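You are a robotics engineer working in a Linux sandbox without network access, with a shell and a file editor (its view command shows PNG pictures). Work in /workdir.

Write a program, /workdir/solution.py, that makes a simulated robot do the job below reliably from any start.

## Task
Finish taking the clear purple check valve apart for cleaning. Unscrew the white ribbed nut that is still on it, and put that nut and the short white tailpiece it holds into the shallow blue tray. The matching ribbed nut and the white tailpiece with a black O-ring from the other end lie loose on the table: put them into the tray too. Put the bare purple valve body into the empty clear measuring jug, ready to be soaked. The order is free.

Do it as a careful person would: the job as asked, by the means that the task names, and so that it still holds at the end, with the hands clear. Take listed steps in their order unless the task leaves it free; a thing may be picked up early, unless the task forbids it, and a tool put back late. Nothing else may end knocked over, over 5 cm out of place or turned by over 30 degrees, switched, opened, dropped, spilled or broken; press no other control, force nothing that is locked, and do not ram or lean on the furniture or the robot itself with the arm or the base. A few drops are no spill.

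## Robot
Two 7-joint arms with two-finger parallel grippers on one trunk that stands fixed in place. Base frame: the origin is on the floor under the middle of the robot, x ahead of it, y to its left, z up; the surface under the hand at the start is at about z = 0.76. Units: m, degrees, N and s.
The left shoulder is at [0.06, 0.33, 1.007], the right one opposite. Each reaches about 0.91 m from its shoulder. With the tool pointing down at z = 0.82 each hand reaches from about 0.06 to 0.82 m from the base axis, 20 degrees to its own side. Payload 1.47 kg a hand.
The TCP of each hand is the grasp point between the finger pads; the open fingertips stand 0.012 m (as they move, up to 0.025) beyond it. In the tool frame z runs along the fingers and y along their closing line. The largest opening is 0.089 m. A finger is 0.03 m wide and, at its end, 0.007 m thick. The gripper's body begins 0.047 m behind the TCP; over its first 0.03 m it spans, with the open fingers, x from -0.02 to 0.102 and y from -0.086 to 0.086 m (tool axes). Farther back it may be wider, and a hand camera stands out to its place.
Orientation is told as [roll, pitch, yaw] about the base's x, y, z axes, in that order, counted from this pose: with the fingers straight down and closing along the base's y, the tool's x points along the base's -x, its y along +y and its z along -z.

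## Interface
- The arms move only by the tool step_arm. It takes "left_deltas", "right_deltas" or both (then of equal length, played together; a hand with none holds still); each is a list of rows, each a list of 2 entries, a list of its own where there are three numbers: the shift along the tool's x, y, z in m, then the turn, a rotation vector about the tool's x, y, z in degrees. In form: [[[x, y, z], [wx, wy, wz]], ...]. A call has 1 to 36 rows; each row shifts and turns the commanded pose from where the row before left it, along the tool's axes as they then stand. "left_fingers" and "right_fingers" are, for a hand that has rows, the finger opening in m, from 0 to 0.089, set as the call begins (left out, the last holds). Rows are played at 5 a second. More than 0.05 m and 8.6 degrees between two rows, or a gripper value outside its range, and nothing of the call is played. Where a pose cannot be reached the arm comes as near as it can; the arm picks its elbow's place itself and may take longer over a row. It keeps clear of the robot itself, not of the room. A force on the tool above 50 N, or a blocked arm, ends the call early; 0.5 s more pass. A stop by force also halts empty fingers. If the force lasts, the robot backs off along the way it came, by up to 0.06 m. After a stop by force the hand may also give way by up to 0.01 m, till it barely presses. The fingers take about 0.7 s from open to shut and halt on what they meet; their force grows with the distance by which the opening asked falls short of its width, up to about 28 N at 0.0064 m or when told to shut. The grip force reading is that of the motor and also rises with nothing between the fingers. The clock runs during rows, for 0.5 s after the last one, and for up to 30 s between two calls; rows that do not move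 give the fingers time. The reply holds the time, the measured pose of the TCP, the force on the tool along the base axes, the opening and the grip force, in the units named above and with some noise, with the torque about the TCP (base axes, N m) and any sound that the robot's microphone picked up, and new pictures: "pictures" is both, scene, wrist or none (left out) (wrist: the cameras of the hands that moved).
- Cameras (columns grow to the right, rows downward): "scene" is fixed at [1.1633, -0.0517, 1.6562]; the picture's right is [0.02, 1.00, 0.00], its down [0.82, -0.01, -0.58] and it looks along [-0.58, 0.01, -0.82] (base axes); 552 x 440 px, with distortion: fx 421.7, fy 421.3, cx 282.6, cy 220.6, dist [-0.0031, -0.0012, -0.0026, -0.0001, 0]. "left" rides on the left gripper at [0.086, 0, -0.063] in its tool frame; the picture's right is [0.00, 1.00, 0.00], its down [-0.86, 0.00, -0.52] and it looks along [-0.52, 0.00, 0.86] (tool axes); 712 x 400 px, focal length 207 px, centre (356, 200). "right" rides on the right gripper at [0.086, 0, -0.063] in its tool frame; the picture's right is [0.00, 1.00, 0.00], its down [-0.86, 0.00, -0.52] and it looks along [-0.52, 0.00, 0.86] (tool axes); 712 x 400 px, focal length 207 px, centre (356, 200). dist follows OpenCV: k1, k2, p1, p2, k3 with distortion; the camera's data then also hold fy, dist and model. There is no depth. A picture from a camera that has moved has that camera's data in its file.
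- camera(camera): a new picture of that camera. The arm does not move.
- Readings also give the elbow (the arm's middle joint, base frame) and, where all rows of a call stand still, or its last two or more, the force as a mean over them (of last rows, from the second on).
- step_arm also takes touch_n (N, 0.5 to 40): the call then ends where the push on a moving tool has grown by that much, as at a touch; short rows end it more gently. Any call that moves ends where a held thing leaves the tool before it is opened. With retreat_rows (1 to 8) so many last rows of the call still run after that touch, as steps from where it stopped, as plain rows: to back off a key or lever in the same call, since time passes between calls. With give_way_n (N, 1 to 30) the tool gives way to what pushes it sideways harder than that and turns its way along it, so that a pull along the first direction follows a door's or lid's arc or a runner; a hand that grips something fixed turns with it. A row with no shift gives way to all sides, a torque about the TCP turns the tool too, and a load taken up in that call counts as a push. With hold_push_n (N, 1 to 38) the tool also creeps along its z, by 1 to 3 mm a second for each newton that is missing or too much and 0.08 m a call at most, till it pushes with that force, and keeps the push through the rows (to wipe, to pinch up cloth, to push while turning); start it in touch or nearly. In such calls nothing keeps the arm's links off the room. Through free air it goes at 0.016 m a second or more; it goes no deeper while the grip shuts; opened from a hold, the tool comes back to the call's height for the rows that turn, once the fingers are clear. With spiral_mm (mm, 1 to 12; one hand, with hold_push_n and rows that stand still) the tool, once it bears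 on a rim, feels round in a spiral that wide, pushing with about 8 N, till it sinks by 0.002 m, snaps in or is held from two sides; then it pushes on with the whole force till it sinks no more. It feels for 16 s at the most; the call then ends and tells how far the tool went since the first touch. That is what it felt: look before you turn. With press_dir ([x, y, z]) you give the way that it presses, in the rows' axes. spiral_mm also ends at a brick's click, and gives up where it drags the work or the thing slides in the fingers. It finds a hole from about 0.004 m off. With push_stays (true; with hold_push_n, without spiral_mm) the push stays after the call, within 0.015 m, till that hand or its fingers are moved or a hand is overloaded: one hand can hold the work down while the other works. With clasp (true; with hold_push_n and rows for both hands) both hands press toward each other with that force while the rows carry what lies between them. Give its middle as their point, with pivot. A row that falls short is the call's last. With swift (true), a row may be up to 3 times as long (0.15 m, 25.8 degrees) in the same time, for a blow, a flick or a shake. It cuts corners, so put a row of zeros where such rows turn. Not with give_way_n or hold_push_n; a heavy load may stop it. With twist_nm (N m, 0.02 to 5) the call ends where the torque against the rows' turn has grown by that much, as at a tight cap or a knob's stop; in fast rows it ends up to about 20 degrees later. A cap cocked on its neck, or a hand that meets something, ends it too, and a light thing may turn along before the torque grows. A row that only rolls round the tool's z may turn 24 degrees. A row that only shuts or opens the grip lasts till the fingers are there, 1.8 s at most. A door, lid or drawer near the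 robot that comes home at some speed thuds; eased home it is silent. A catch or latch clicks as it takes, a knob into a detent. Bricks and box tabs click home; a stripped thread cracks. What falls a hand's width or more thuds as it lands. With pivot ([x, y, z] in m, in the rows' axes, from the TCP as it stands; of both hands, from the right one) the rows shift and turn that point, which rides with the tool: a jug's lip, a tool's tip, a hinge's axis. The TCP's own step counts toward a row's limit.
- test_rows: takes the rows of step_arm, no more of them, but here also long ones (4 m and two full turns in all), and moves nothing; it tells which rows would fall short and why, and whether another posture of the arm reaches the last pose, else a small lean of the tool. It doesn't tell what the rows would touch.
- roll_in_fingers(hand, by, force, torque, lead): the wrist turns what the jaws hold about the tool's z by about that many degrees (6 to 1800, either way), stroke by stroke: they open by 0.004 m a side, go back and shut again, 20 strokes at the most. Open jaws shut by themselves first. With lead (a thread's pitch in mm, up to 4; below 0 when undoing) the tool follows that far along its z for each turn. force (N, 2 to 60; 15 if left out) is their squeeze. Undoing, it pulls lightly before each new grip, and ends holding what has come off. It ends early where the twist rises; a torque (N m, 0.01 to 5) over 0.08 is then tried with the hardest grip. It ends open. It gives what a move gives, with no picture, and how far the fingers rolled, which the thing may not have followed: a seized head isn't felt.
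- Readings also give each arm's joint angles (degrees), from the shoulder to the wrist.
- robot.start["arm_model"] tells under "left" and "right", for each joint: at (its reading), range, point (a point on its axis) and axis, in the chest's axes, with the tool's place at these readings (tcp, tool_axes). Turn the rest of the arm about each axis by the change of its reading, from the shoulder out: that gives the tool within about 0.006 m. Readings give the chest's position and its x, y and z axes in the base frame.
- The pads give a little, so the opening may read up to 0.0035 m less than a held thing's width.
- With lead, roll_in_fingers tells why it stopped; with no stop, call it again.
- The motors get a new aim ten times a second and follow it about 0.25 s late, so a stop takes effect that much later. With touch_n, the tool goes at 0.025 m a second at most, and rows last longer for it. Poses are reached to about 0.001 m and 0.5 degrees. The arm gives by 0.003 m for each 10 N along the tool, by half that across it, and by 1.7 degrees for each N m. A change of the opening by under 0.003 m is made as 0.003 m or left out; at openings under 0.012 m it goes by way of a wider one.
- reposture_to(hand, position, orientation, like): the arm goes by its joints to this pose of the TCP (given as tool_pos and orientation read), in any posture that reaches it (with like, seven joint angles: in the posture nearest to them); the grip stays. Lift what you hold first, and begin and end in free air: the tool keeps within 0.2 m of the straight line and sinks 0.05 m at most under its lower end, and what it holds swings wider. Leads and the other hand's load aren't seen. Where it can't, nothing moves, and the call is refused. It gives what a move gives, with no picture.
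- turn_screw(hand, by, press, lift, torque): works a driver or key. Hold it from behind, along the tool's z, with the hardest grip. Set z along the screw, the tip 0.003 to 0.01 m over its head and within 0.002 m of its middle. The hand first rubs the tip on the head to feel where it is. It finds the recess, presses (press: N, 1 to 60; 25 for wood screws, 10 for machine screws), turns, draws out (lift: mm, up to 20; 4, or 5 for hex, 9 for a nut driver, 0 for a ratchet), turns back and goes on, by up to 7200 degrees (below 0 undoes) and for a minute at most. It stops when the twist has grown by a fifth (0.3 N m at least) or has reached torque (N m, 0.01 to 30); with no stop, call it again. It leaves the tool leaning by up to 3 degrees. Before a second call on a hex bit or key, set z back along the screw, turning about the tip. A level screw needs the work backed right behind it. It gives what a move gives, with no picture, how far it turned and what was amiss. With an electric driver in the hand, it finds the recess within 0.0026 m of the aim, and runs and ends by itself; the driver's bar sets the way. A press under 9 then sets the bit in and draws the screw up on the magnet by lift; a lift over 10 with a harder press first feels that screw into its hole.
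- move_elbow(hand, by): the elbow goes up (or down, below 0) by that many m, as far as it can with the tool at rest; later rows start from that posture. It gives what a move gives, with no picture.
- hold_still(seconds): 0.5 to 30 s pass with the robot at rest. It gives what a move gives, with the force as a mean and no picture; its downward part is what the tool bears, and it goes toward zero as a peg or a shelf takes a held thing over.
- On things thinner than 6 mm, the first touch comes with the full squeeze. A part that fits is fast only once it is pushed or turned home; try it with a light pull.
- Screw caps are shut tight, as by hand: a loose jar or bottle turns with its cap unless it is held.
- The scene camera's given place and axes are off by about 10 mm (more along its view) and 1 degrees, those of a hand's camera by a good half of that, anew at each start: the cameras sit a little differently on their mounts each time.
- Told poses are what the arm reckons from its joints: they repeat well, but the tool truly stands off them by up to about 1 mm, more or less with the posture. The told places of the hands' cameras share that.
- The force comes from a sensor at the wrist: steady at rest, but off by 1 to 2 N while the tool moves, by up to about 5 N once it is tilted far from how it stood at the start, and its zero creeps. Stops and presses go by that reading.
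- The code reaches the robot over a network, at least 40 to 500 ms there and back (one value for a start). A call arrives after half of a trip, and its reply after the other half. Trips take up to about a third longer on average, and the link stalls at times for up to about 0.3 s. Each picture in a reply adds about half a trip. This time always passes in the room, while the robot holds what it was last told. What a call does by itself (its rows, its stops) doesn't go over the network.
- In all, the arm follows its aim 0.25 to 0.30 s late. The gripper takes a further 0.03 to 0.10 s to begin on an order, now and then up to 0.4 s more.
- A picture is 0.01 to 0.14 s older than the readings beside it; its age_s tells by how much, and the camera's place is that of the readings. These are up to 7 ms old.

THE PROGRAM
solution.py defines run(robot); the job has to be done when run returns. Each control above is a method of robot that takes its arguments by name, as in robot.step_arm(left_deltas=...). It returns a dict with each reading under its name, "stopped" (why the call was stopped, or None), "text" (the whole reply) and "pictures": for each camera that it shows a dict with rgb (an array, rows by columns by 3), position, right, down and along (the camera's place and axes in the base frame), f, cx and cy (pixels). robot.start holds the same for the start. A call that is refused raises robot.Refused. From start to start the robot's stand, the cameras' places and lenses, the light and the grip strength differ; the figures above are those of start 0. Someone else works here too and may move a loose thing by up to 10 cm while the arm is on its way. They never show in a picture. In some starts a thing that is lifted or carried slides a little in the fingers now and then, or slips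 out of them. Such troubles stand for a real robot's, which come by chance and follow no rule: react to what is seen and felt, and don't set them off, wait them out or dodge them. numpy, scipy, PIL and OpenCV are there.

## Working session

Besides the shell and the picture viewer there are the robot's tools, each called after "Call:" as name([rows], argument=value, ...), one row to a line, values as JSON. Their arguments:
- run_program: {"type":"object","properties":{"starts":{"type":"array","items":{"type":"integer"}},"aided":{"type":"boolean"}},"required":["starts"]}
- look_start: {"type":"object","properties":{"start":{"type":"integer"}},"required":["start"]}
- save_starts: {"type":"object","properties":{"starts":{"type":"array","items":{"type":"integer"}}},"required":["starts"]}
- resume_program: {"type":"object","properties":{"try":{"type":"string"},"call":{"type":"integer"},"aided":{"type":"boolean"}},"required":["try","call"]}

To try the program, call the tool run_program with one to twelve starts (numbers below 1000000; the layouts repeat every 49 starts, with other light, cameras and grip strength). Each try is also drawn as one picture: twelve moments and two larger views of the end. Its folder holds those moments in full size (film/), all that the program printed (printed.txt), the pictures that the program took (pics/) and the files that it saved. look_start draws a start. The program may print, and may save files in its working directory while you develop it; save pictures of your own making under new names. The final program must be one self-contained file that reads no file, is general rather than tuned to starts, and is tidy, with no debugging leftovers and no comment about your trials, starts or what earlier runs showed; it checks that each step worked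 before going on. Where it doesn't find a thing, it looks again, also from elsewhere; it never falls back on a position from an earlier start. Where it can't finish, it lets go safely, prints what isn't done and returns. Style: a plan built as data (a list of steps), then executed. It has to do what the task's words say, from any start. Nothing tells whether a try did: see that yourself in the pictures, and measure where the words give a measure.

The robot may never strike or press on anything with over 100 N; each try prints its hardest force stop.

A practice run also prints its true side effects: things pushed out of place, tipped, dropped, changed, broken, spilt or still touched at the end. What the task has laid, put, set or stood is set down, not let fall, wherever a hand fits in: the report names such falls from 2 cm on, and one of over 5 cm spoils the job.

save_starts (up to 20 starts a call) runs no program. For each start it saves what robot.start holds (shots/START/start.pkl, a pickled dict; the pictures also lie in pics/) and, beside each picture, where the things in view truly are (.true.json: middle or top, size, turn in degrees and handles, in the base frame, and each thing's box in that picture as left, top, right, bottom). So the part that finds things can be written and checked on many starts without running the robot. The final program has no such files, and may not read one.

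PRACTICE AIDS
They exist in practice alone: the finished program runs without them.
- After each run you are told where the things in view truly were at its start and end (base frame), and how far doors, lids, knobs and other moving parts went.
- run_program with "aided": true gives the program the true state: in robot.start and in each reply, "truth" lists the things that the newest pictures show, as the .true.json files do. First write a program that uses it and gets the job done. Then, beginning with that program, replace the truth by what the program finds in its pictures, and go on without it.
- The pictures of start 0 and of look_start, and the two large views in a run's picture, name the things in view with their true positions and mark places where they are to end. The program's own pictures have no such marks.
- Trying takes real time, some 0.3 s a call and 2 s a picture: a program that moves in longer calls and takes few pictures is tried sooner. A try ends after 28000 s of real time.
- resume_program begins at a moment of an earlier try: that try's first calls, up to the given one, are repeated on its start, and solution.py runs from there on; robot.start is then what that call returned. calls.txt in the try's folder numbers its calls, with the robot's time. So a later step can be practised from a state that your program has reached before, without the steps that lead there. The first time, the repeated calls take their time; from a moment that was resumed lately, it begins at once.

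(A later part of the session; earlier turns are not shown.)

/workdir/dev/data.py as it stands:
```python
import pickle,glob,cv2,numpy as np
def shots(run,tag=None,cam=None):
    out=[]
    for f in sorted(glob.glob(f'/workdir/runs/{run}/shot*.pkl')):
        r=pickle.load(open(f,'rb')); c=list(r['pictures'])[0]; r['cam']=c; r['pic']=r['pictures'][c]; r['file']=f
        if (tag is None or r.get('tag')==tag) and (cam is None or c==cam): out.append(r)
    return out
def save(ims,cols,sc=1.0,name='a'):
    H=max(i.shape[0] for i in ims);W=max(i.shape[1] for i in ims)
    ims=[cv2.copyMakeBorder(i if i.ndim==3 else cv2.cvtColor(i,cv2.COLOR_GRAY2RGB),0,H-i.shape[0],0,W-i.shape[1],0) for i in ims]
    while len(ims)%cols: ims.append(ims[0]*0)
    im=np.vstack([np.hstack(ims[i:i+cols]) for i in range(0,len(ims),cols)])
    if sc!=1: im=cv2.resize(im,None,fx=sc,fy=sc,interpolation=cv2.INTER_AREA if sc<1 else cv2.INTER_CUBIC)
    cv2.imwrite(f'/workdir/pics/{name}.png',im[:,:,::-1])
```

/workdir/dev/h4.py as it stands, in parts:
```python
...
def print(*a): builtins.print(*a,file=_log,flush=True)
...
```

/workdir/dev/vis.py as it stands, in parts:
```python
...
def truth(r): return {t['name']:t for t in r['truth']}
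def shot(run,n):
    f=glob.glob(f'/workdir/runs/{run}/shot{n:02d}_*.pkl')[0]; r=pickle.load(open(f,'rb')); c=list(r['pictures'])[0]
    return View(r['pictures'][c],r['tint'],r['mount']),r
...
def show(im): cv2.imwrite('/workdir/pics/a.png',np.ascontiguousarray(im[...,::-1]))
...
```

```bash
cd /workdir && cat runs/024_start35/log.txt | cut -c1-220 | head -230
```

```text
STEP the tray, the jug, the valve and its loose parts are found t=0 cpu=0
   #1 pic 1 left
   see_all 
        tray [0.541 -0.045 0.760] tilt 0 s=1.00 ERR [0.7 5.1 0.0] (0)
        jug [0.842 0.109 0.760] tilt 0 s=0.86 ERR [-8.4 8.8 0.0] (0)
        valve [0.619 0.154 0.791] tilt 90 s=0.65 ERR [-5.2 3.9 0.0] (90)
        tailpiece [0.448 0.151 0.776] tilt 0 s=0.95 ERR [-1.7 1.0 0.0] (0)
        nut [0.421 0.052 0.774] tilt 0 s=0.88 ERR [0.9 1.6 0.5] (0)
        signs []
STEP the left camera is calibrated t=0 cpu=1
   #2 t5.7 r n16 [0.2990 -0.4004 1.0994] h60 t0 F [0.3 0.4 0.1] T [-0.06 0.04 -0.01] w 0.0887 [10 -46 -16 131 -11 94 -61]  
   take its parking place cost 0.00 room 328.0
   #3 t12.7 l n31 [0.5435 -0.0402 0.9265] h62 t15 F [0.1 0.2 0.1] T [-0.05 0.00 -0.01] w 0.0887 [56 33 -18 80 -5 71 104]  
   take a viewpoint cost 0.00 room 132.6
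   #4 pic 2 left
   #5 t15.6 l n10 [0.4892 -0.0375 0.9180] h-8 t35 F [0.1 0.0 0.0] T [0.01 0.01 0.00] w 0.0887 [60 8 -18 126 -47 24 75]  
   take a viewpoint cost 0.00 room 121.5
   #6 pic 3 left
   #7 t18.6 l n9 [0.5279 -0.0060 0.8318] h-73 t31 F [0.3 0.2 0.3] T [0.00 0.04 -0.01] w 0.0887 [-8 27 42 124 17 13 -62]  
   take a viewpoint cost 0.00 room 35.0
   #8 pic 4 left
   #9 t21.4 l n9 [0.5374 -0.0485 0.9269] h-138 t15 F [0.1 0.3 -0.2] T [-0.04 0.01 0.01] w 0.0887 [4 39 41 79 -10 72 -95]  
   take a viewpoint cost 0.00 room 133.9
   #10 pic 5 left
      calibrate [-0.2 -3.8 -7.5 -16.8 -8.7 5.9] tray [0.541 -0.050 0.760] tilt 0 s=0.93 ERR [0.5 0.4 0.0] (0)
STEP the right camera is calibrated t=21.4 cpu=2
   #11 t25.2 l n14 [0.2981 0.4012 1.0991] h-60 t1 F [-0.1 0.7 0.1] T [-0.09 -0.01 0.01] w 0.0887 [-34 -45 10 132 7 93 -86]  
   take its parking place cost 0.00 room 328.0
   #12 t29.3 r n17 [0.5440 -0.0556 0.9269] h-70 t15 F [0.5 -0.1 0.5] T [0.04 0.07 -0.01] w 0.0887 [12 24 28 95 -27 71 119]  
   take a viewpoint cost 0.00 room 132.3
   #13 pic 6 right
   #14 t32.5 r n10 [0.4885 -0.0502 0.9175] h1 t35 F [-0.6 -0.8 0.2] T [0.10 -0.06 0.07] w 0.0887 [5 -1 31 136 -52 25 80]  
   take a viewpoint cost 0.00 room 121.4
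   #15 pic 7 right
   #16 t35.4 r n9 [0.5234 -0.0868 0.8324] h65 t31 F [-0.7 -0.3 -0.1] T [0.05 -0.09 -0.04] w 0.0887 [-40 29 62 136 -8 8 -44]  
   take a viewpoint cost 0.00 room 35.1
   #17 pic 8 right
   #18 t38.3 r n9 [0.5369 -0.0458 0.9267] h130 t15 F [-0.1 0.4 -0.1] T [-0.05 0.00 -0.01] w 0.0887 [-26 40 67 96 -22 69 -86]  
   take a viewpoint cost 0.00 room 127.2
   #19 pic 9 right
      calibrate [-2.1 3.7 -0.0 -3.3 -5.1 -2.0] tray [0.539 -0.049 0.760] tilt 0 s=0.94 ERR [-1.1 0.7 0.0] (0)
STEP every tailpiece that is off the valve lies in the tray t=38.3 cpu=2
   #20 t40.5 r n6 [0.4469 0.1096 0.8775] h86 t31 F [-0.1 -0.1 -0.7] T [0.05 -0.05 -0.02] w 0.0887 [-13 32 60 122 -13 20 -38]  
   take a viewpoint cost 0.00 room 78.1
   #21 pic 10 right
   look_for_ring tailpiece [0.449 0.150 0.776] tilt 0 s=1.00 ERR [-0.9 0.0 0.0] (0)
   #22 t43.0 r n6 [0.4472 0.1515 0.8612] h51 t0 F [-0.1 0.5 0.3] T [-0.06 0.00 0.00] w 0.0748 [28 38 31 86 -22 61 13]  
   take the tailpiece cost 0.00 room 24.3
   #23 pic 11 right
      refit tailpiece [0.449 0.151 0.776] tilt 0 s=0.87 ERR [-0.8 0.6 0.0] (0) by [0.1 0.6 0.0]
   #24 t46.5 r n13 [0.4492 0.1496 0.8011] h51 t0 F [-0.1 -0.1 0.0] T [0.02 -0.01 -0.01] w 0.0748 [28 43 29 88 -24 55 14]  
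   #25 t48.4 r n1 [0.4492 0.1496 0.8013] h51 t0 F [0.0 -0.1 0.1] T [0.02 0.01 -0.01] w 0.0491 [28 43 29 88 -24 55 14]  
   #26 t50.1 r n5 [0.4498 0.1502 0.8510] h51 t0 F [0.5 0.0 -0.3] T [0.00 0.08 0.00] w 0.0491 [28 39 30 86 -22 60 13]  
   #27 t53.1 r n7 [0.5063 -0.1076 0.8527] h52 t0 F [0.0 0.2 -0.1] T [-0.02 0.01 0.00] w 0.0491 [-4 16 32 119 -12 48 -17]  
   take a place in the tray cost -1.50 room 3.3
      moved inlet tailpiece [0.45, 0.15, 0.776] -> [0.507, -0.108, 0.827] 0
   #28 pic 12 right
   see_load tailpiece [0.506 -0.107 0.827] tilt 0 s=0.87 ERR [-0.7 1.3 0.4] (0) sup 0.89
      refit tray [0.539 -0.049 0.760] tilt 0 s=0.98 ERR [-1.5 0.8 0.0] (0) by [-0.4 0.1 0.0]
   #29 t55.2 r n1 [0.5052 -0.1093 0.8522] h52 t0 F [0.0 0.0 -0.1] T [0.00 -0.01 -0.01] w 0.0491 [-4 16 32 120 -12 48 -17]  
   take a place in the tray cost -1.50 room 3.3
   #30 t57.1 r n6 [0.5064 -0.1081 0.8254] h52 t0 F [0.0 0.3 -0.1] T [-0.04 0.00 -0.01] w 0.0491 [-3 19 31 121 -14 43 -15]  
   #31 t60.0 r n12 [0.5064 -0.1088 0.8059] h51 t0 F [0.0 0.0 0.3] T [0.00 -0.04 -0.02] w 0.0491 [-2 22 30 121 -16 41 -14] STOP 
   #32 t61.1 r n1 [0.5061 -0.1088 0.8057] h51 t0 F [-0.1 0.2 0.3] T [-0.04 -0.02 -0.01] w 0.0553 [-2 22 30 121 -16 41 -14]  
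   #33 t62.4 r n3 [0.5058 -0.1086 0.8603] h51 t0 F [-0.2 0.1 0.1] T [-0.03 -0.02 -0.01] w 0.0553 [-4 15 32 119 -10 48 -17]  
   #34 t64.1 r n5 [0.5222 -0.0861 0.8821] h66 t30 F [-1.0 -0.3 0.0] T [0.04 -0.14 -0.07] w 0.0887 [-23 9 48 133 37 22 -75]  
   take a viewpoint cost 0.00 room 72.7
      moved inlet tailpiece [0.507, -0.108, 0.827] -> [0.507, -0.109, 0.78] 0
   #35 pic 13 right
      refit tray [0.539 -0.049 0.760] tilt 0 s=0.85 ERR [-1.4 0.6 0.0] (0) by [0.1 -0.2 0.0]
      refit tailpiece [0.506 -0.109 0.780] tilt 0 s=0.99 ERR [-1.0 0.4 0.0] (0) by [-0.7 -0.7 0.0]
   see_tray 
        tray [0.539 -0.049 0.760] tilt 0 s=0.85 ERR [-1.4 0.6 0.0] (0)
        nut [0.421 0.052 0.774] tilt 0 s=0.88 ERR [0.9 1.6 0.5] (0)
        tailpiece [0.506 -0.109 0.780] tilt 0 s=0.99 ERR [-1.0 0.4 0.0] (0)
STEP every nut that is off the valve lies in the tray t=64.1 cpu=3
   #36 t65.9 r n4 [0.4142 0.0119 0.8757] h81 t31 F [-1.0 0.1 -0.7] T [0.04 -0.13 -0.09] w 0.0887 [-18 4 59 138 49 22 -84]  
   take a viewpoint cost 0.00 room 78.9
   #37 pic 14 right
   look_for_ring nut [0.419 0.050 0.774] tilt 0 s=1.00 ERR [-0.9 0.3 0.5] (0)
   #38 t68.3 r n6 [0.4200 0.0496 0.8468] h46 t0 F [-0.1 0.0 -0.1] T [0.02 0.01 -0.01] w 0.0887 [17 22 32 114 -15 49 11]  
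   take the nut cost 0.00 room 12.7
   #39 pic 15 right
      refit nut [0.419 0.051 0.774] tilt 0 s=0.81 ERR [-0.9 0.5 0.5] (0) by [0.0 0.3 0.0]
   #40 t71.8 r n13 [0.4193 0.0511 0.7858] h47 t0 F [0.3 0.5 0.1] T [-0.06 0.04 -0.01] w 0.0887 [20 28 29 115 -20 41 14]  
   #41 t73.7 r n1 [0.4193 0.0511 0.7855] h47 t0 F [0.2 0.5 0.3] T [-0.07 0.03 0.00] w 0.0632 [20 28 29 115 -20 41 14]  
   #42 t75.4 r n5 [0.4190 0.0505 0.8356] h47 t0 F [-0.2 0.1 -0.3] T [-0.03 -0.04 -0.02] w 0.0632 [18 23 31 114 -16 47 11]  
   #43 t77.3 r n5 [0.5615 -0.0817 0.8364] h21 t0 F [0.3 0.1 -0.6] T [-0.02 0.04 -0.01] w 0.0632 [8 27 21 105 -12 50 13]  
   take a place in the tray cost -1.31 room 5.0
      moved inlet union nut [0.42, 0.05, 0.774] -> [0.561, -0.082, 0.825] 0
   #44 pic 16 right
   see_load nut [0.561 -0.082 0.825] tilt 0 s=0.81 ERR [0.1 -0.1 0.4] (0) sup 0.74
      refit tray [0.539 -0.050 0.760] tilt 0 s=0.89 ERR [-1.3 0.4 0.0] (0) by [0.1 -0.3 0.0]
   #45 t78.6 r n1 [0.5614 -0.0816 0.8362] h22 t0 F [0.4 0.2 -0.4] T [-0.03 0.06 -0.01] w 0.0632 [8 27 21 105 -12 50 13]  
   take a place in the tray cost -1.40 room 5.0
   #46 t80.5 r n6 [0.5614 -0.0828 0.8104] h22 t0 F [-0.1 0.0 -0.3] T [0.01 -0.03 -0.01] w 0.0632 [8 30 20 106 -13 46 14]  
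   #47 t83.4 r n12 [0.5617 -0.0826 0.7896] h21 t0 F [0.0 0.6 0.8] T [-0.11 0.00 0.00] w 0.0632 [8 32 20 106 -15 44 15] STOP 
   #48 t84.5 r n1 [0.5609 -0.0823 0.7900] h21 t0 F [0.1 0.3 0.0] T [-0.03 0.01 0.00] w 0.0692 [8 32 20 106 -15 44 16]  
   #49 t85.8 r n3 [0.5609 -0.0827 0.8449] h21 t0 F [-0.1 0.0 0.0] T [0.00 -0.02 -0.01] w 0.0692 [7 26 22 105 -12 51 14]  
   #50 t87.9 r n7 [0.5215 -0.0868 0.8813] h65 t31 F [-1.0 -0.4 -0.2] T [0.07 -0.14 -0.07] w 0.0887 [-30 10 56 134 36 20 -74]  
   take a viewpoint cost 0.00 room 72.0
      moved inlet union nut [0.561, -0.082, 0.825] -> [0.561, -0.083, 0.778] 0
   #51 pic 17 right
      refit tray [0.539 -0.049 0.760] tilt 0 s=0.84 ERR [-1.1 0.7 0.0] (0) by [0.2 0.3 0.0]
      refit tailpiece [0.506 -0.108 0.780] tilt 0 s=0.99 ERR [-0.6 0.6 0.0] (0) by [0.1 0.1 0.0]
      refit nut [0.561 -0.082 0.779] tilt 0 s=1.00 ERR [-0.1 0.5 0.5] (0) by [-0.7 0.1 0.0]
   see_tray 
        tray [0.539 -0.049 0.760] tilt 0 s=0.84 ERR [-1.1 0.7 0.0] (0)
        tailpiece [0.506 -0.108 0.780] tilt 0 s=0.99 ERR [-0.6 0.6 0.0] (0)
        nut [0.561 -0.082 0.779] tilt 0 s=1.00 ERR [-0.1 0.5 0.5] (0)
STEP the valve stands on its bare end t=87.9 cpu=4
   #52 t91.3 r n12 [0.3022 -0.4002 1.1007] h60 t0 F [0.2 0.4 0.1] T [-0.06 0.03 -0.01] w 0.0887 [-45 -46 16 130 12 94 -92]  
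   take its parking place cost 0.00 room 328.0
   #53 t94.0 l n10 [0.5940 0.1857 0.9633] h-52 t31 F [-0.1 0.0 0.5] T [0.01 0.01 0.00] w 0.0887 [-22 4 33 123 33 35 -66]  
   take a viewpoint cost 0.00 room 129.1
   #54 pic 18 left
   see_all 
        tray [0.539 -0.049 0.760] tilt 0 s=0.84 ERR [-1.1 0.7 0.0] (0)
        jug [0.842 0.109 0.760] tilt 0 s=0.86 ERR [-8.4 8.8 0.0] (0)
        valve [0.625 0.151 0.791] tilt 90 s=0.87 ERR [1.4 1.1 0.0] (90)
        tailpiece [0.506 -0.108 0.780] tilt 0 s=0.99 ERR [-0.6 0.6 0.0] (0)
        nut [0.561 -0.082 0.779] tilt 0 s=1.00 ERR [-0.1 0.5 0.5] (0)
        signs []
   #55 t97.5 l n9 [0.6261 0.1507 0.8601] h-113 t0 F [-0.1 -0.1 -0.1] T [-0.01 -0.02 0.00] w 0.0887 [-7 33 30 94 -19 58 -84]  
   take the valve cost 0.53 room 23.0
   #56 pic 19 left
      refit valve [0.623 0.150 0.791] tilt 90 s=0.77 ERR [-0.5 0.4 0.0] (90) by [-1.9 -0.7 0.0]
   #57 t101.3 l n14 [0.6228 0.1504 0.7948] h-114 t0 F [-0.2 0.3 -0.3] T [-0.05 -0.02 0.01] w 0.0887 [-5 38 28 97 -22 50 -82]  
   #58 t103.1 l n1 [0.6229 0.1509 0.7950] h-113 t0 F [-0.3 0.4 0.2] T [-0.06 -0.04 0.00] w 0.0604 [-5 38 28 97 -22 50 -82]  
   #59 t104.8 l n5 [0.6229 0.1514 0.8449] h-113 t0 F [0.0 0.3 -2.4] T [0.00 -0.03 -0.01] w 0.0604 [-7 34 30 96 -19 56 -84]  
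   #60 t108.1 l n12 [0.4988 0.1430 0.8636] h-81 t90 F [0.4 0.5 -1.6] T [0.09 0.00 -0.06] w 0.0604 [-75 72 70 135 43 36 -140]  
   take a free place cost 1.88 room 5.0
      moved clear check valve [0.624, 0.15, 0.791] -> [0.499, 0.139, 0.865] 0
      moved outlet tailpiece [0.591, 0.077, 0.791] -> [0.499, 0.139, 0.945] 180
      moved outlet union nut [0.599, 0.094, 0.791] -> [0.499, 0.139, 0.926] 0
   #61 pic 20 left
   see_load valve [0.500 0.139 0.864] tilt 0 s=0.77 ERR [1.1 0.1 -1.2] (0) sup 0.36
   #62 t109.4 l n1 [0.4986 0.1442 0.8629] h-81 t90 F [0.6 0.3 -1.7] T [0.08 0.00 -0.09] w 0.0604 [-75 72 69 134 43 36 -140]  
   take a free place cost 1.88 room 5.0
   #63 t110.9 l n4 [0.4991 0.1437 0.8433] h-81 t90 F [0.7 0.1 -1.7] T [0.08 0.00 -0.10] w 0.0604 [-74 74 67 133 42 36 -141]  
   #64 t113.9 l n15 [0.4990 0.1440 0.8223] h-81 t90 F [0.8 0.0 0.6] T [0.12 -0.04 -0.11] w 0.0604 [-72 77 64 132 40 35 -143] STOP 
   #65 t115.2 l n1 [0.4990 0.1441 0.8223] h-81 t90 F [0.7 0.2 0.5] T [0.05 -0.01 -0.11] w 0.0887 [-72 77 64 132 41 35 -143]  
   #66 t116.5 l n3 [0.4900 0.1980 0.8224] h-81 t90 F [1.0 -0.1 0.6] T [0.05 -0.02 -0.15] w 0.0887 [-79 72 62 132 37 44 -141]  
STEP the valve is held while its nut is on it t=116.5 cpu=5
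   #67 t117.4 l n1 [0.4913 0.1986 0.8338] h-81 t90 F [0.7 0.1 0.2] T [0.02 -0.01 -0.11] w 0.0887 [-79 71 63 132 37 44 -140]  
   take the valve cost 0.00 room 8.5
      moved clear check valve [0.499, 0.139, 0.865] -> [0.499, 0.139, 0.823] 0
      moved outlet tailpiece [0.499, 0.139, 0.945] -> [0.499, 0.139, 0.903] 180
      moved outlet union nut [0.499, 0.139, 0.926] -> [0.499, 0.139, 0.885] 0
   #68 pic 21 left
      refit valve [0.499 0.142 0.824] tilt 0 s=0.58 ERR [0.0 2.7 0.5] (0) by [-1.3 1.5 0.0]
   #69 t120.6 l n11 [0.4986 0.1448 0.8235] h-81 t90 F [0.6 0.3 0.5] T [0.06 0.00 -0.09] w 0.0887 [-73 77 64 132 40 36 -143]  
   #70 t122.4 l n1 [0.4986 0.1450 0.8235] h-81 t90 F [0.8 0.1 0.4] T [0.01 0.02 -0.08] w 0.0604 [-73 77 64 132 40 36 -143]  
STEP the nut is unscrewed and laid in the tray t=122.4 cpu=5
   #71 t126.2 r n15 [0.4994 0.1415 0.9850] h77 t0 F [0.5 0.0 -0.1] T [0.00 0.06 -0.01] w 0.0801 [-103 -51 118 59 43 91 -48]  
   take the nut on the valve cost 0.00 room 54.5
   #72 pic 22 right
   #73 t131.7 r n23 [0.5000 0.1414 0.9840] h-103 t0 F [0.1 0.1 0.3] T [-0.02 0.00 -0.01] w 0.0801 [-98 -61 97 59 62 98 126]  
   take the nut on the valve cost 0.00 room 54.5
   #74 pic 23 right
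   #75 t133.3 r n3 [0.4983 0.1407 0.9399] h-103 t0 F [0.3 0.3 0.3] T [-0.03 0.04 -0.01] w 0.0801 [-94 -64 98 67 63 93 123]  
   #76 t136.0 r n10 [0.4989 0.1401 0.8933] h-103 t0 F [0.2 0.0 0.2] T [0.00 0.02 -0.01] w 0.0801 [-93 -67 100 71 65 89 121]  
   reach_for_nut valve [0.499 0.140 0.825] tilt 0 s=0.60 ERR [-0.2 1.2 1.4] (0) | nut [0.499 0.140 0.886] tilt 0 s=0.00 ERR [-0.1 1.2 1.4] (0)
   #77 t137.8 r n1 [0.4989 0.1404 0.8938] h-103 t0 F [-0.1 0.0 0.0] T [-0.03 0.01 -0.02] w 0.0627 [-93 -67 100 70 65 90 122]  
   #78 t139.7 r n6 [0.4991 0.1404 0.8942] h-75 t0 F [-1.0 1.0 2.2] T [-0.03 -0.03 -1.01] w 0.0615 [-93 -65 102 71 63 88 94]  
   #79 t143.4 r n14 [0.4992 0.1402 0.8967] h-163 t0 F [0.3 1.3 -0.3] T [-0.26 -0.09 -0.05] w 0.0615 [-106 -46 137 73 31 73 -166]  
   #80 t144.5 r n1 [0.4991 0.1402 0.8967] h-163 t0 F [0.3 0.0 0.4] T [0.00 0.04 -0.01] w 0.0757 [-106 -46 137 73 31 73 -166]  
   #81 t148.0 r n14 [0.4997 0.1406 0.8956] h-103 t0 F [0.2 0.0 -0.2] T [0.01 0.03 -0.01] w 0.0757 [-93 -66 100 71 65 89 122]  
   #82 t149.8 r n1 [0.4988 0.1402 0.8955] h-103 t0 F [-0.2 1.7 2.3] T [0.02 0.13 0.00] w 0.0615 [-93 -66 100 71 65 89 122]  
   #83 t151.7 r n6 [0.4986 0.1405 0.8957] h-73 t0 F [-2.6 0.0 3.7] T [0.11 -0.02 -0.07] w 0.0615 [-93 -65 103 71 62 88 92]  
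   #84 t155.2 r n14 [0.4996 0.1402 0.8984] h-163 t0 F [-1.0 -1.5 1.4] T [0.46 -0.02 -0.06] w 0.0615 [-106 -46 137 73 31 72 -166]  
   #85 t156.4 r n1 [0.4994 0.1402 0.8971] h-163 t0 F [0.2 0.0 -0.3] T [0.00 0.02 -0.01] w 0.0751 [-106 -46 137 73 31 72 -166]  
   #86 t159.9 r n14 [0.4993 0.1403 0.8989] h-103 t0 F [0.3 -0.2 0.0] T [0.02 0.03 -0.02] w 0.0751 [-93 -67 99 70 65 90 122]  
   #87 t161.5 r n1 [0.4990 0.1403 0.8992] h-103 t0 F [-0.1 -0.3 0.0] T [0.03 0.07 -0.02] w 0.0612 [-93 -67 99 70 65 90 122]  
   #88 t163.4 r n6 [0.4993 0.1404 0.8995] h-73 t0 F [-2.1 -0.1 0.9] T [-0.13 0.07 -0.05] w 0.0612 [-94 -65 102 70 63 89 92]  
   #89 t166.9 r n14 [0.4989 0.1404 0.9019] h-163 t0 F [0.6 1.5 -0.4] T [-0.20 0.06 0.00] w 0.0612 [-105 -46 136 73 31 73 -166]  
   #90 t168.0 r n1 [0.4998 0.1404 0.9019] h-163 t0 F [0.1 0.1 -0.1] T [-0.01 0.01 -0.01] w 0.0751 [-106 -46 136 73 31 73 -166]  
   #91 t171.7 r n14 [0.4992 0.1399 0.8998] h-103 t0 F [0.3 0.2 -0.4] T [-0.03 0.05 -0.01] w 0.0751 [-93 -67 99 70 65 90 122]  
   #92 t173.5 r n1 [0.4993 0.1406 0.9013] h-103 t0 F [-2.1 0.1 2.1] T [-0.03 0.09 -0.01] w 0.0612 [-93 -67 99 70 65 90 122]  
   #93 t175.4 r n6 [0.4991 0.1406 0.9015] h-73 t0 F [-1.3 0.3 1.8] T [0.17 0.04 0.00] w 0.0612 [-94 -65 102 70 63 89 93]  
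   #94 t178.9 r n14 [0.4992 0.1406 0.9037] h-163 t0 F [0.1 1.2 0.3] T [-0.10 0.03 0.03] w 0.0612 [-105 -46 136 73 31 73 -166]  
   #95 t180.0 r n1 [0.4996 0.1401 0.9033] h-163 t0 F [0.1 -0.2 -0.1] T [0.03 0.02 0.00] w 0.0751 [-105 -46 136 73 31 74 -166]  
   #96 t183.5 r n14 [0.4991 0.1400 0.9038] h-103 t0 F [0.0 -0.1 -0.4] T [0.01 -0.01 -0.01] w 0.0751 [-93 -67 99 70 65 91 122]  
   #97 t185.3 r n1 [0.4990 0.1405 0.9037] h-103 t0 F [-0.3 -0.4 -0.3] T [0.06 0.03 -0.02] w 0.0612 [-93 -67 99 69 65 91 122]  
   #98 t187.2 r n6 [0.4991 0.1405 0.9039] h-73 t1 F [-2.7 -1.7 0.4] T [0.24 0.01 -0.06] w 0.0612 [-94 -65 101 69 63 90 93]  
   #99 t190.7 r n14 [0.4992 0.1404 0.9061] h-163 t0 F [-0.8 0.0 -0.8] T [-0.02 0.01 0.00] w 0.0612 [-105 -46 136 72 31 74 -166]  
   #100 t193.6 r n11 [0.4996 0.1408 0.9160] h-163 t0 F [0.2 -0.2 -0.9] T [0.03 0.02 0.00] w 0.0612 [-106 -46 136 71 31 76 -166]  
   #101 t194.5 r n1 [0.4996 0.1407 0.9157] h-163 t0 F [0.2 0.0 -0.8] T [0.00 0.03 -0.01] w 0.0612 [-106 -46 136 71 31 75 -166]  
   #102 t196.2 r n5 [0.4993 0.1399 0.9627] h-163 t0 F [0.0 -0.1 -0.8] T [0.02 0.01 -0.02] w 0.0612 [-107 -44 135 65 30 82 -165]  
   #103 t197.6 r n2 [0.5072 0.0637 0.9629] h-163 t0 F [0.4 0.0 -0.3] T [-0.02 0.05 -0.01] w 0.0612 [-103 -34 131 83 25 75 -171]  
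FAULT drop nut [0.507 0.064 0.955] tilt 0 s=0.00 ERR [8.2 -75.3 69.9] (0)
   #104 t199.1 r n1 [0.5074 0.0637 0.9630] h-163 t0 F [0.4 0.2 -0.4] T [-0.05 0.06 -0.01] w 0.0733 [-103 -34 131 83 26 75 -171]  ['heard: thud']
   #105 t200.5 r n1 [0.5073 0.0636 0.9622] h-163 t0 F [0.2 0.0 -0.3] T [0.01 0.03 0.00] w 0.0 [-103 -34 131 83 26 75 -171]  
   #106 t201.5 r n1 [0.5073 0.0636 0.9622] h-163 t0 F [0.3 -0.1 -0.3] T [0.02 0.05 0.00] w 0.0 [-103 -34 131 83 26 75 -171]  
TROUBLE Trouble('the nut slipped out of the fingers')
   #107 t202.7 l n4 [0.4985 0.1454 0.8238] h-81 t90 F [0.4 0.2 0.8] T [0.09 0.03 -0.07] w 0.0604 [-73 77 64 132 40 36 -143] STOP 
   #108 t203.8 l n1 [0.4985 0.1455 0.8238] h-81 t90 F [0.4 -0.1 0.2] T [0.02 -0.02 -0.05] w 0.0748 [-73 77 64 132 40 36 -143]  
   #109 t205.1 l n3 [0.4900 0.1997 0.8235] h-81 t90 F [0.3 0.1 0.6] T [0.08 -0.01 -0.06] w 0.0748 [-79 73 62 131 36 44 -140]  
STEP the tray, the jug, the valve and its loose parts are found t=205.1 cpu=6
   #110 t208.4 l n12 [0.2992 0.4000 1.0988] h-60 t0 F [-0.2 0.5 -0.2] T [-0.09 -0.05 -0.01] w 0.0887 [-145 54 152 130 -22 100 -46]  
   take its parking place cost 0.00 room 212.4
   #111 reposture left [-11 -44 -3 131 -2 92 -73] None
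   #112 t216.8 r n16 [0.4979 0.0241 1.0210] h76 t31 F [0.2 -0.4 -0.6] T [0.09 -0.02 0.00] w 0.0887 [-67 -9 97 115 42 48 -69]  
   take a viewpoint cost 0.00 room 123.7
      moved outlet union nut [0.499, 0.139, 0.885] -> [0.514, 0.082, 0.79] 134
   #113 pic 24 right
   see_all 
        tray [0.539 -0.049 0.760] tilt 0 s=0.84 ERR [-1.1 0.7 0.0] (0)
        jug [0.842 0.109 0.760] tilt 0 s=0.86 ERR [-8.4 8.8 0.0] (0)
        valve body with its tailpiece [0.499 0.141 0.824] tilt 0 s=0.70 ERR [-0.3 1.3 0.5] (0)
        tailpiece [0.506 -0.108 0.780] tilt 0 s=0.99 ERR [-0.6 0.6 0.0] (0)
        nut [0.561 -0.082 0.779] tilt 0 s=1.00 ERR [-0.1 0.5 0.5] (0)
        nut [0.513 0.080 0.774] tilt 0 s=0.66 ERR [-0.7 -1.9 -15.5] (134)
        signs ['[0.76 -0.09]']
STEP every nut that is off the valve lies in the tray t=216.8 cpu=7
   #114 t219.8 r n4 [0.5043 0.0399 0.8763] h77 t31 F [0.4 -0.7 -0.6] T [0.13 0.03 0.03] w 0.0887 [-92 -28 121 117 72 45 -93]  
   take a viewpoint cost 0.00 room 49.9
   #115 pic 25 right
TROUBLE Trouble('the nut is no longer where it was')
STEP the tray, the jug, the valve and its loose parts are found t=219.8 cpu=7
   #116 t221.7 r n4 [0.5033 0.0412 1.0226] h77 t31 F [-0.5 0.1 -0.6] T [0.03 -0.09 -0.05] w 0.0887 [-76 -14 104 110 47 53 -72]  
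   take a viewpoint cost 0.00 room 116.0
   #117 pic 26 right
   see_all 
        tray [0.539 -0.049 0.760] tilt 0 s=0.84 ERR [-1.1 0.7 0.0] (0)
        jug [0.542 -0.003 0.760] tilt 0 s=0.42 ERR [-307.5 -102.8 0.0] (0)
        valve body with its tailpiece [0.499 0.141 0.824] tilt 0 s=0.76 ERR [-0.0 1.0 0.5] (0)
        tailpiece [0.506 -0.108 0.780] tilt 0 s=0.99 ERR [-0.6 0.6 0.0] (0)
        nut [0.561 -0.082 0.779] tilt 0 s=1.00 ERR [-0.1 0.5 0.5] (0)
        nut [0.513 0.080 0.774] tilt 0 s=0.64 ERR [-0.7 -2.0 -15.5] (134)
```

```bash
cd /workdir && grep -n "STEP the nut is unscrewed" -A75 runs/024_start31/log.txt | tail -48 | cut -c1-200; echo; for r in runs/019_start1[5-9]; do grep -n "STEP the tailpiece is lifted" -A12 $r/log.txt | cut -c1-170; done
```

```text
183-   #96 t177.1 r n1 [0.5004 0.0614 0.9028] h-168 t0 F [0.1 -0.1 0.1] T [0.01 0.01 0.00] w 0.0753 [5 35 48 92 -27 66 -134]  
184-   #97 t180.6 r n14 [0.5008 0.0614 0.9033] h-108 t0 F [0.3 -0.5 0.1] T [0.07 0.05 0.00] w 0.0753 [42 26 -1 93 0 61 150]  
185-   #98 t182.3 r n1 [0.5005 0.0618 0.9035] h-108 t0 F [-0.7 -0.3 3.4] T [-0.21 0.09 0.02] w 0.0612 [42 26 -1 93 0 61 149]  
186-   #99 t184.1 r n6 [0.4999 0.0618 0.9038] h-78 t0 F [0.0 2.5 1.8] T [-0.09 0.14 0.01] w 0.0612 [39 26 4 93 -2 61 121]  
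187-   #100 t187.6 r n14 [0.5003 0.0613 0.9053] h-168 t0 F [1.5 -1.8 -0.4] T [0.00 0.05 0.01] w 0.0612 [4 35 49 92 -28 66 -133]  
188-   #101 t190.5 r n11 [0.5001 0.0617 0.9148] h-168 t0 F [0.6 -0.2 -0.4] T [0.03 0.09 0.00] w 0.0612 [4 34 49 91 -28 67 -133]  
189-   #102 t191.4 r n1 [0.5002 0.0615 0.9159] h-168 t0 F [0.3 -0.3 -0.4] T [0.04 0.06 0.00] w 0.0612 [4 34 49 91 -28 67 -133]  
190-   #103 t193.1 r n5 [0.5005 0.0615 0.9608] h-168 t0 F [0.4 -0.3 -0.1] T [0.04 0.07 0.00] w 0.0612 [4 33 50 86 -26 74 -135]  
191-   #104 t194.6 r n3 [0.5079 -0.0259 0.9605] h-168 t0 F [0.3 -0.3 -0.4] T [0.05 0.05 0.00] w 0.0612 [-12 22 54 100 -19 68 -145]  
192-   #105 t196.3 r n5 [0.5175 -0.1309 0.8328] h163 t0 F [0.3 -0.3 0.1] T [0.03 0.06 0.01] w 0.0612 [-18 22 43 120 -21 46 -125]  
193-   take a place in the tray cost 0.65 room 5.0
194-      moved outlet union nut [0.499, 0.061, 0.885] -> [0.516, -0.13, 0.824] 0
195-   #106 pic 24 right
196-   see_load nut [0.517 -0.131 0.823] tilt 1 s=0.86 ERR [0.7 -0.7 -1.0] (0) sup 0.86
197-      refit tray [0.541 -0.151 0.760] tilt 0 s=0.72 ERR [0.7 -1.5 0.0] (0) by [1.0 -1.0 0.0]
198-   #107 t197.6 r n1 [0.5205 -0.1339 0.8353] h163 t0 F [0.2 -0.1 -0.4] T [0.01 0.04 0.00] w 0.0612 [-18 22 44 119 -20 46 -126]  
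199-   take a place in the tray cost 0.55 room 5.0
200-   #108 t199.5 r n6 [0.5197 -0.1339 0.8086] h163 t1 F [0.3 -0.2 -0.1] T [0.02 0.05 0.01] w 0.0612 [-16 25 41 120 -23 44 -124]  
201-   #109 t202.3 r n12 [0.5198 -0.1336 0.7871] h163 t1 F [0.0 -0.3 0.5] T [0.02 0.01 -0.01] w 0.0612 [-15 28 39 120 -26 41 -122] STOP 
202-   #110 t203.4 r n1 [0.5191 -0.1341 0.7871] h164 t1 F [0.3 -0.3 -0.1] T [0.05 0.05 0.01] w 0.0671 [-15 28 39 120 -26 41 -123]  
203-   #111 t204.7 r n3 [0.5193 -0.1342 0.8420] h164 t0 F [0.3 -0.3 0.2] T [0.05 0.04 0.00] w 0.0671 [-19 21 44 119 -19 48 -127]  ['heard: thud']
204-   #112 t208.4 r n15 [0.5176 -0.1841 0.8821] h55 t31 F [2.0 0.6 0.5] T [-0.09 0.27 0.09] w 0.0889 [-29 -1 43 140 53 26 -87]  ['heard: thud']
205-   take a viewpoint cost 0.00 room 72.1
206-      moved outlet tailpiece [0.497, 0.063, 0.903] -> [1.19, 0.037, 0.023] 82
207-      moved outlet union nut [0.516, -0.13, 0.824] -> [0.518, -0.132, 0.778] 0
208-   #113 pic 25 right
209-      refit tray [0.540 -0.151 0.760] tilt 0 s=0.86 ERR [-0.4 -1.1 0.0] (0) by [-1.1 0.4 0.0]
210-      refit tailpiece [0.506 -0.208 0.780] tilt 0 s=0.99 ERR [-1.5 -0.5 0.0] (0) by [-0.0 0.1 0.0]
211-      refit nut [0.561 -0.183 0.778] tilt 0 s=1.00 ERR [-0.5 -1.4 0.5] (0) by [-0.2 0.2 0.0]
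212-      refit nut [0.518 -0.132 0.778] tilt 0 s=1.00 ERR [0.2 -0.3 0.5] (0) by [0.5 0.6 0.0]
213-   see_tray 
214-        tray [0.540 -0.151 0.760] tilt 0 s=0.86 ERR [-0.4 -1.1 0.0] (0)
215-        tailpiece [0.506 -0.208 0.780] tilt 0 s=0.99 ERR [-1.5 -0.5 0.0] (0)
216-        nut [0.561 -0.183 0.778] tilt 0 s=1.00 ERR [-0.5 -1.4 0.5] (0)
217-        nut [0.518 -0.132 0.778] tilt 0 s=1.00 ERR [0.2 -0.3 0.5] (0)
218-STEP the tailpiece is lifted off and laid in the tray t=208.4 cpu=5
219-   #114 t211.0 r n7 [0.4995 0.0602 0.9890] h42 t0 F [0.6 -0.1 0.0] T [0.03 0.09 0.00] w 0.0749 [8 29 45 83 -20 76 12]  
220-   take the valve body with its tailpiece cost 0.00 room 15.8
221-      moved outlet tailpiece [1.19, 0.037, 0.023] -> [1.278, 0.092, 0.023] 82
222-   #115 pic 26 right
223-      refit valve body with its tailpiece [0.501 0.061 0.824] tilt 1 s=0.26 ERR [1.5 -1.3 0.2] (0) by [0.3 -0.9 0.0]
224-TROUBLE Trouble('the valve body with its tailpiece is not where it was seen')
225-   #116 t212.4 l n3 [0.4995 0.0690 0.8228] h-90 t90 F [1.4 -0.8 -0.7] T [-0.12 0.02 -0.18] w 0.0605 [-66 94 69 127 11 29 -120] STOP 
226-   #117 t213.5 l n1 [0.4995 0.0690 0.8228] h-90 t90 F [1.1 -0.4 -0.9] T [-0.15 0.00 -0.18] w 0.0749 [-66 94 69 127 11 29 -120]  
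227-   #118 t214.7 l n3 [0.4989 0.1242 0.8226] h-90 t90 F [1.1 -0.7 -0.9] T [-0.14 -0.01 -0.17] w 0.0749 [-73 91 67 127 10 37 -120]  
228-STEP the tray, the jug, the valve and its loose parts are found t=214.7 cpu=6
229-   #119 t217.8 l n12 [0.2999 0.3994 1.1000] h-60 t0 F [-0.3 -0.1 0.3] T [0.01 -0.04 0.00] w 0.0889 [-146 54 153 130 -22 99 -46]  
230-   take its parking place cost 0.00 room 235.1

217:STEP the tailpiece is lifted off and laid in the tray t=212.6 cpu=7
218-   #114 t215.2 r n7 [0.5003 0.0561 0.9896] h41 t1 F [0.0 -0.3 -0.5] T [0.03 -0.02 0.00] w 0.0747 [11 26 40 84 -18 75 11]  
219-   take the valve body with its tailpiece cost 0.00 room 14.6
220-   #115 pic 26 right
221-      refit valve body with its tailpiece [0.501 0.056 0.825] tilt 1 s=0.58 ERR [1.3 -1.6 1.2] (0) by [-0.1 -0.1 0.0]
222-   #116 t218.6 r n12 [0.4998 0.0577 0.9306] h42 t0 F [0.1 -0.2 -0.3] T [0.04 0.00 0.00] w 0.0747 [11 29 38 91 -20 67 12]  
223-   #117 t220.4 r n1 [0.4998 0.0577 0.9311] h42 t0 F [0.0 -0.1 -0.1] T [0.01 -0.01 0.01] w 0.0425 [11 29 38 91 -19 67 12]  
224-   #118 t221.5 r n2 [0.4997 0.0580 0.9489] h42 t0 F [0.3 -0.2 -0.7] T [0.03 0.04 0.00] w 0.0425 [10 28 41 89 -20 70 12]  
225-   #119 t223.7 r n3 [0.5528 -0.0108 0.9488] h42 t0 F [-0.2 -0.4 -0.7] T [0.06 -0.05 0.00] w 0.0425 [3 28 38 89 -19 69 3]  
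226-   #120 t225.1 r n4 [0.6188 -0.0970 0.8542] h37 t0 F [0.6 0.1 -0.2] T [0.00 0.07 0.00] w 0.0425 [-2 37 32 90 -22 59 -2]  
227-   take a place in the tray cost 0.51 room 4.9
228-      moved outlet tailpiece [0.501, 0.057, 0.903] -> [0.618, -0.098, 0.825] 179
229-   #121 pic 27 right
217:STEP the tailpiece is lifted off and laid in the tray t=241.8 cpu=6
218-   #114 t245.7 r n7 [0.5004 0.0954 0.9879] h44 t1 F [-0.1 0.1 -0.2] T [-0.01 -0.03 0.00] w 0.0749 [16 33 40 76 -20 77 11]  
219-   take the valve body with its tailpiece cost 0.00 room 14.6
220-   #115 pic 26 right
221-      refit valve body with its tailpiece [0.502 0.101 0.823] tilt 2 s=0.57 ERR [1.6 5.0 -0.7] (0) by [1.0 1.3 0.0]
222-   #116 t249.6 r n12 [0.5018 0.0980 0.9283] h44 t1 F [0.0 -0.2 0.1] T [0.05 -0.01 0.00] w 0.0749 [14 36 40 83 -23 69 13]  
223-   #117 t251.7 r n1 [0.5019 0.0978 0.9283] h44 t1 F [-0.1 -0.3 0.1] T [0.05 -0.03 0.00] w 0.0424 [14 35 40 83 -23 69 13]  
224-   #118 t253.0 r n2 [0.5021 0.0983 0.9473] h44 t1 F [-0.2 -0.1 -0.6] T [0.03 -0.04 0.00] w 0.0424 [15 35 41 81 -22 72 12]  
225-   #119 t254.7 r n3 [0.5535 0.0331 0.9466] h44 t1 F [-0.2 0.3 -0.3] T [-0.01 -0.02 0.00] w 0.0424 [7 34 39 82 -21 71 4]  
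226-   #120 t257.1 r n4 [0.6190 -0.0488 0.8510] h37 t0 F [0.1 -0.1 -0.4] T [0.02 0.01 0.01] w 0.0424 [3 41 32 84 -24 61 4]  
227-   take a place in the tray cost 0.52 room 4.9
228-      moved outlet tailpiece [0.501, 0.099, 0.903] -> [0.619, -0.048, 0.826] 179
229-   #121 pic 27 right
217:STEP the tailpiece is lifted off and laid in the tray t=211.8 cpu=6
218-   #114 t214.7 r n7 [0.5020 0.0597 0.9884] h42 t1 F [-0.2 -0.6 0.1] T [0.11 -0.04 0.00] w 0.0749 [5 30 48 84 -22 75 14]  
219-   take the valve body with its tailpiece cost 0.00 room 11.9
220-   #115 pic 26 right
221-      refit valve body with its tailpiece [0.504 0.062 0.823] tilt 1 s=0.63 ERR [0.8 2.4 -0.5] (0) by [-0.5 0.6 0.0]
222-   #116 t218.0 r n12 [0.5015 0.0614 0.9281] h42 t1 F [0.4 -0.4 0.4] T [0.08 0.05 0.00] w 0.0749 [5 32 46 91 -24 67 15]  
223-   #117 t219.8 r n1 [0.5017 0.0610 0.9282] h42 t1 F [0.2 -0.7 0.3] T [0.11 0.03 -0.01] w 0.0424 [5 32 46 91 -24 67 15]  
224-   #118 t220.9 r n2 [0.5024 0.0617 0.9471] h42 t1 F [0.0 -0.1 -0.4] T [0.04 -0.01 0.00] w 0.0424 [6 31 47 89 -24 69 14]  
225-   #119 t222.3 r n2 [0.5310 -0.0102 0.9468] h42 t1 F [0.2 -0.5 0.2] T [0.09 0.02 0.00] w 0.0424 [-6 27 49 95 -21 67 6]  
226-   #120 t223.8 r n4 [0.5668 -0.0973 0.8523] h50 t0 F [0.3 0.2 0.4] T [0.01 0.03 0.00] w 0.0424 [-13 31 44 104 -26 55 -8]  
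227-   take a place in the tray cost 0.53 room 4.9
228-      moved outlet tailpiece [0.503, 0.06, 0.903] -> [0.567, -0.098, 0.827] 179
229-   #121 pic 27 right
218:STEP the tailpiece is lifted off and laid in the tray t=226.7 cpu=6
219-   #115 t230.3 r n7 [0.5044 0.1377 0.9893] h47 t4 F [0.0 -0.2 -0.2] T [0.02 0.01 -0.01] w 0.0747 [17 42 48 66 -28 80 13]  
220-   take the valve body with its tailpiece cost 0.00 room 13.5
221-   #116 pic 26 right
222-      refit valve body with its tailpiece [0.504 0.150 0.824] tilt 4 s=0.62 ERR [0.8 4.9 0.1] (0) by [1.3 0.3 0.0]
223-   #117 t232.4 r n5 [0.5009 0.1395 0.9895] h8 t4 F [-0.1 -0.4 -0.1] T [0.06 -0.01 0.00] w 0.0747 [20 39 43 68 -26 78 51]  
224-   #118 t236.6 r n13 [0.5005 0.1446 0.9283] h8 t4 F [0.1 -0.2 0.0] T [0.03 0.02 0.00] w 0.0747 [19 40 41 76 -27 69 53]  
225-   #119 t238.5 r n1 [0.5004 0.1445 0.9278] h8 t4 F [0.2 -0.4 -0.1] T [0.06 0.03 0.00] w 0.0428 [19 40 41 76 -27 69 53]  
226-   #120 t239.9 r n3 [0.5003 0.1444 0.9492] h8 t4 F [0.0 -0.3 -0.4] T [0.04 -0.01 0.00] w 0.0428 [20 40 41 74 -26 72 52]  
227-   #121 t241.4 r n2 [0.5311 0.0813 0.9487] h8 t4 F [-0.3 -0.4 -0.2] T [0.05 -0.05 0.00] w 0.0428 [10 35 42 82 -23 68 46]  
228-   #122 t243.1 r n4 [0.5687 0.0031 0.8506] h18 t0 F [0.1 -0.4 -0.6] T [0.04 0.02 0.01] w 0.0428 [2 40 40 90 -28 61 32]  
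229-   take a place in the tray cost 0.53 room 4.9
230-      moved outlet tailpiece [0.5, 0.145, 0.903] -> [0.567, 0.002, 0.826] 176
216:STEP the tailpiece is lifted off and laid in the tray t=213.8 cpu=6
217-   #113 t216.5 r n7 [0.5000 0.0981 0.9883] h44 t1 F [0.1 0.1 -0.2] T [-0.01 0.03 -0.01] w 0.0748 [12 36 48 74 -26 80 14]  
218-   take the valve body with its tailpiece cost 0.00 room 13.7
219-   #114 pic 26 right
220-      refit valve body with its tailpiece [0.500 0.099 0.824] tilt 0 s=0.64 ERR [-0.8 -0.3 0.0] (0) by [0.0 -0.5 0.0]
221-   #115 t219.8 r n12 [0.5011 0.0970 0.9300] h44 t0 F [0.4 0.1 0.0] T [0.00 0.06 -0.01] w 0.0748 [10 39 48 81 -29 72 16]  
222-   #116 t221.6 r n1 [0.5012 0.0970 0.9300] h44 t0 F [0.3 0.0 0.0] T [0.02 0.06 -0.01] w 0.0424 [10 39 48 81 -29 72 16]  
223-   #117 t222.8 r n2 [0.5007 0.0973 0.9482] h44 t0 F [0.1 -0.1 -0.4] T [0.03 0.04 -0.01] w 0.0424 [11 38 48 79 -28 75 16]  
224-   #118 t224.0 r n2 [0.5312 0.0309 0.9476] h44 t0 F [-0.1 0.0 -0.1] T [0.00 0.01 -0.02] w 0.0424 [1 33 49 86 -25 72 8]  
225-   #119 t225.5 r n4 [0.5689 -0.0511 0.8536] h54 t0 F [0.1 -0.1 -0.2] T [0.04 0.02 -0.01] w 0.0424 [-10 38 48 97 -31 60 -6]  
226-   take a place in the tray cost 0.53 room 4.8
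227-      moved outlet tailpiece [0.5, 0.099, 0.903] -> [0.569, -0.051, 0.827] 179
228-   #120 pic 27 right
```

```bash
cd /workdir/dev && cat > t19.py <<'E'
from vis import *
v,r=shot('024_start35',25)
T=truth(r); print(T['outlet union nut'])
im=cv2.resize(v.rgb,None,fx=2,fy=2,interpolation=cv2.INTER_CUBIC); show(im)
E
python3 t19.py
```

```text
{'name': 'outlet union nut', 'centre': [0.514, 0.082, 0.79], 'size': [0.061, 0.061, 0.029], 'yaw': -28.0, 'tilt': 134, 'foot_top_z': [0.749, 0.831]}
```

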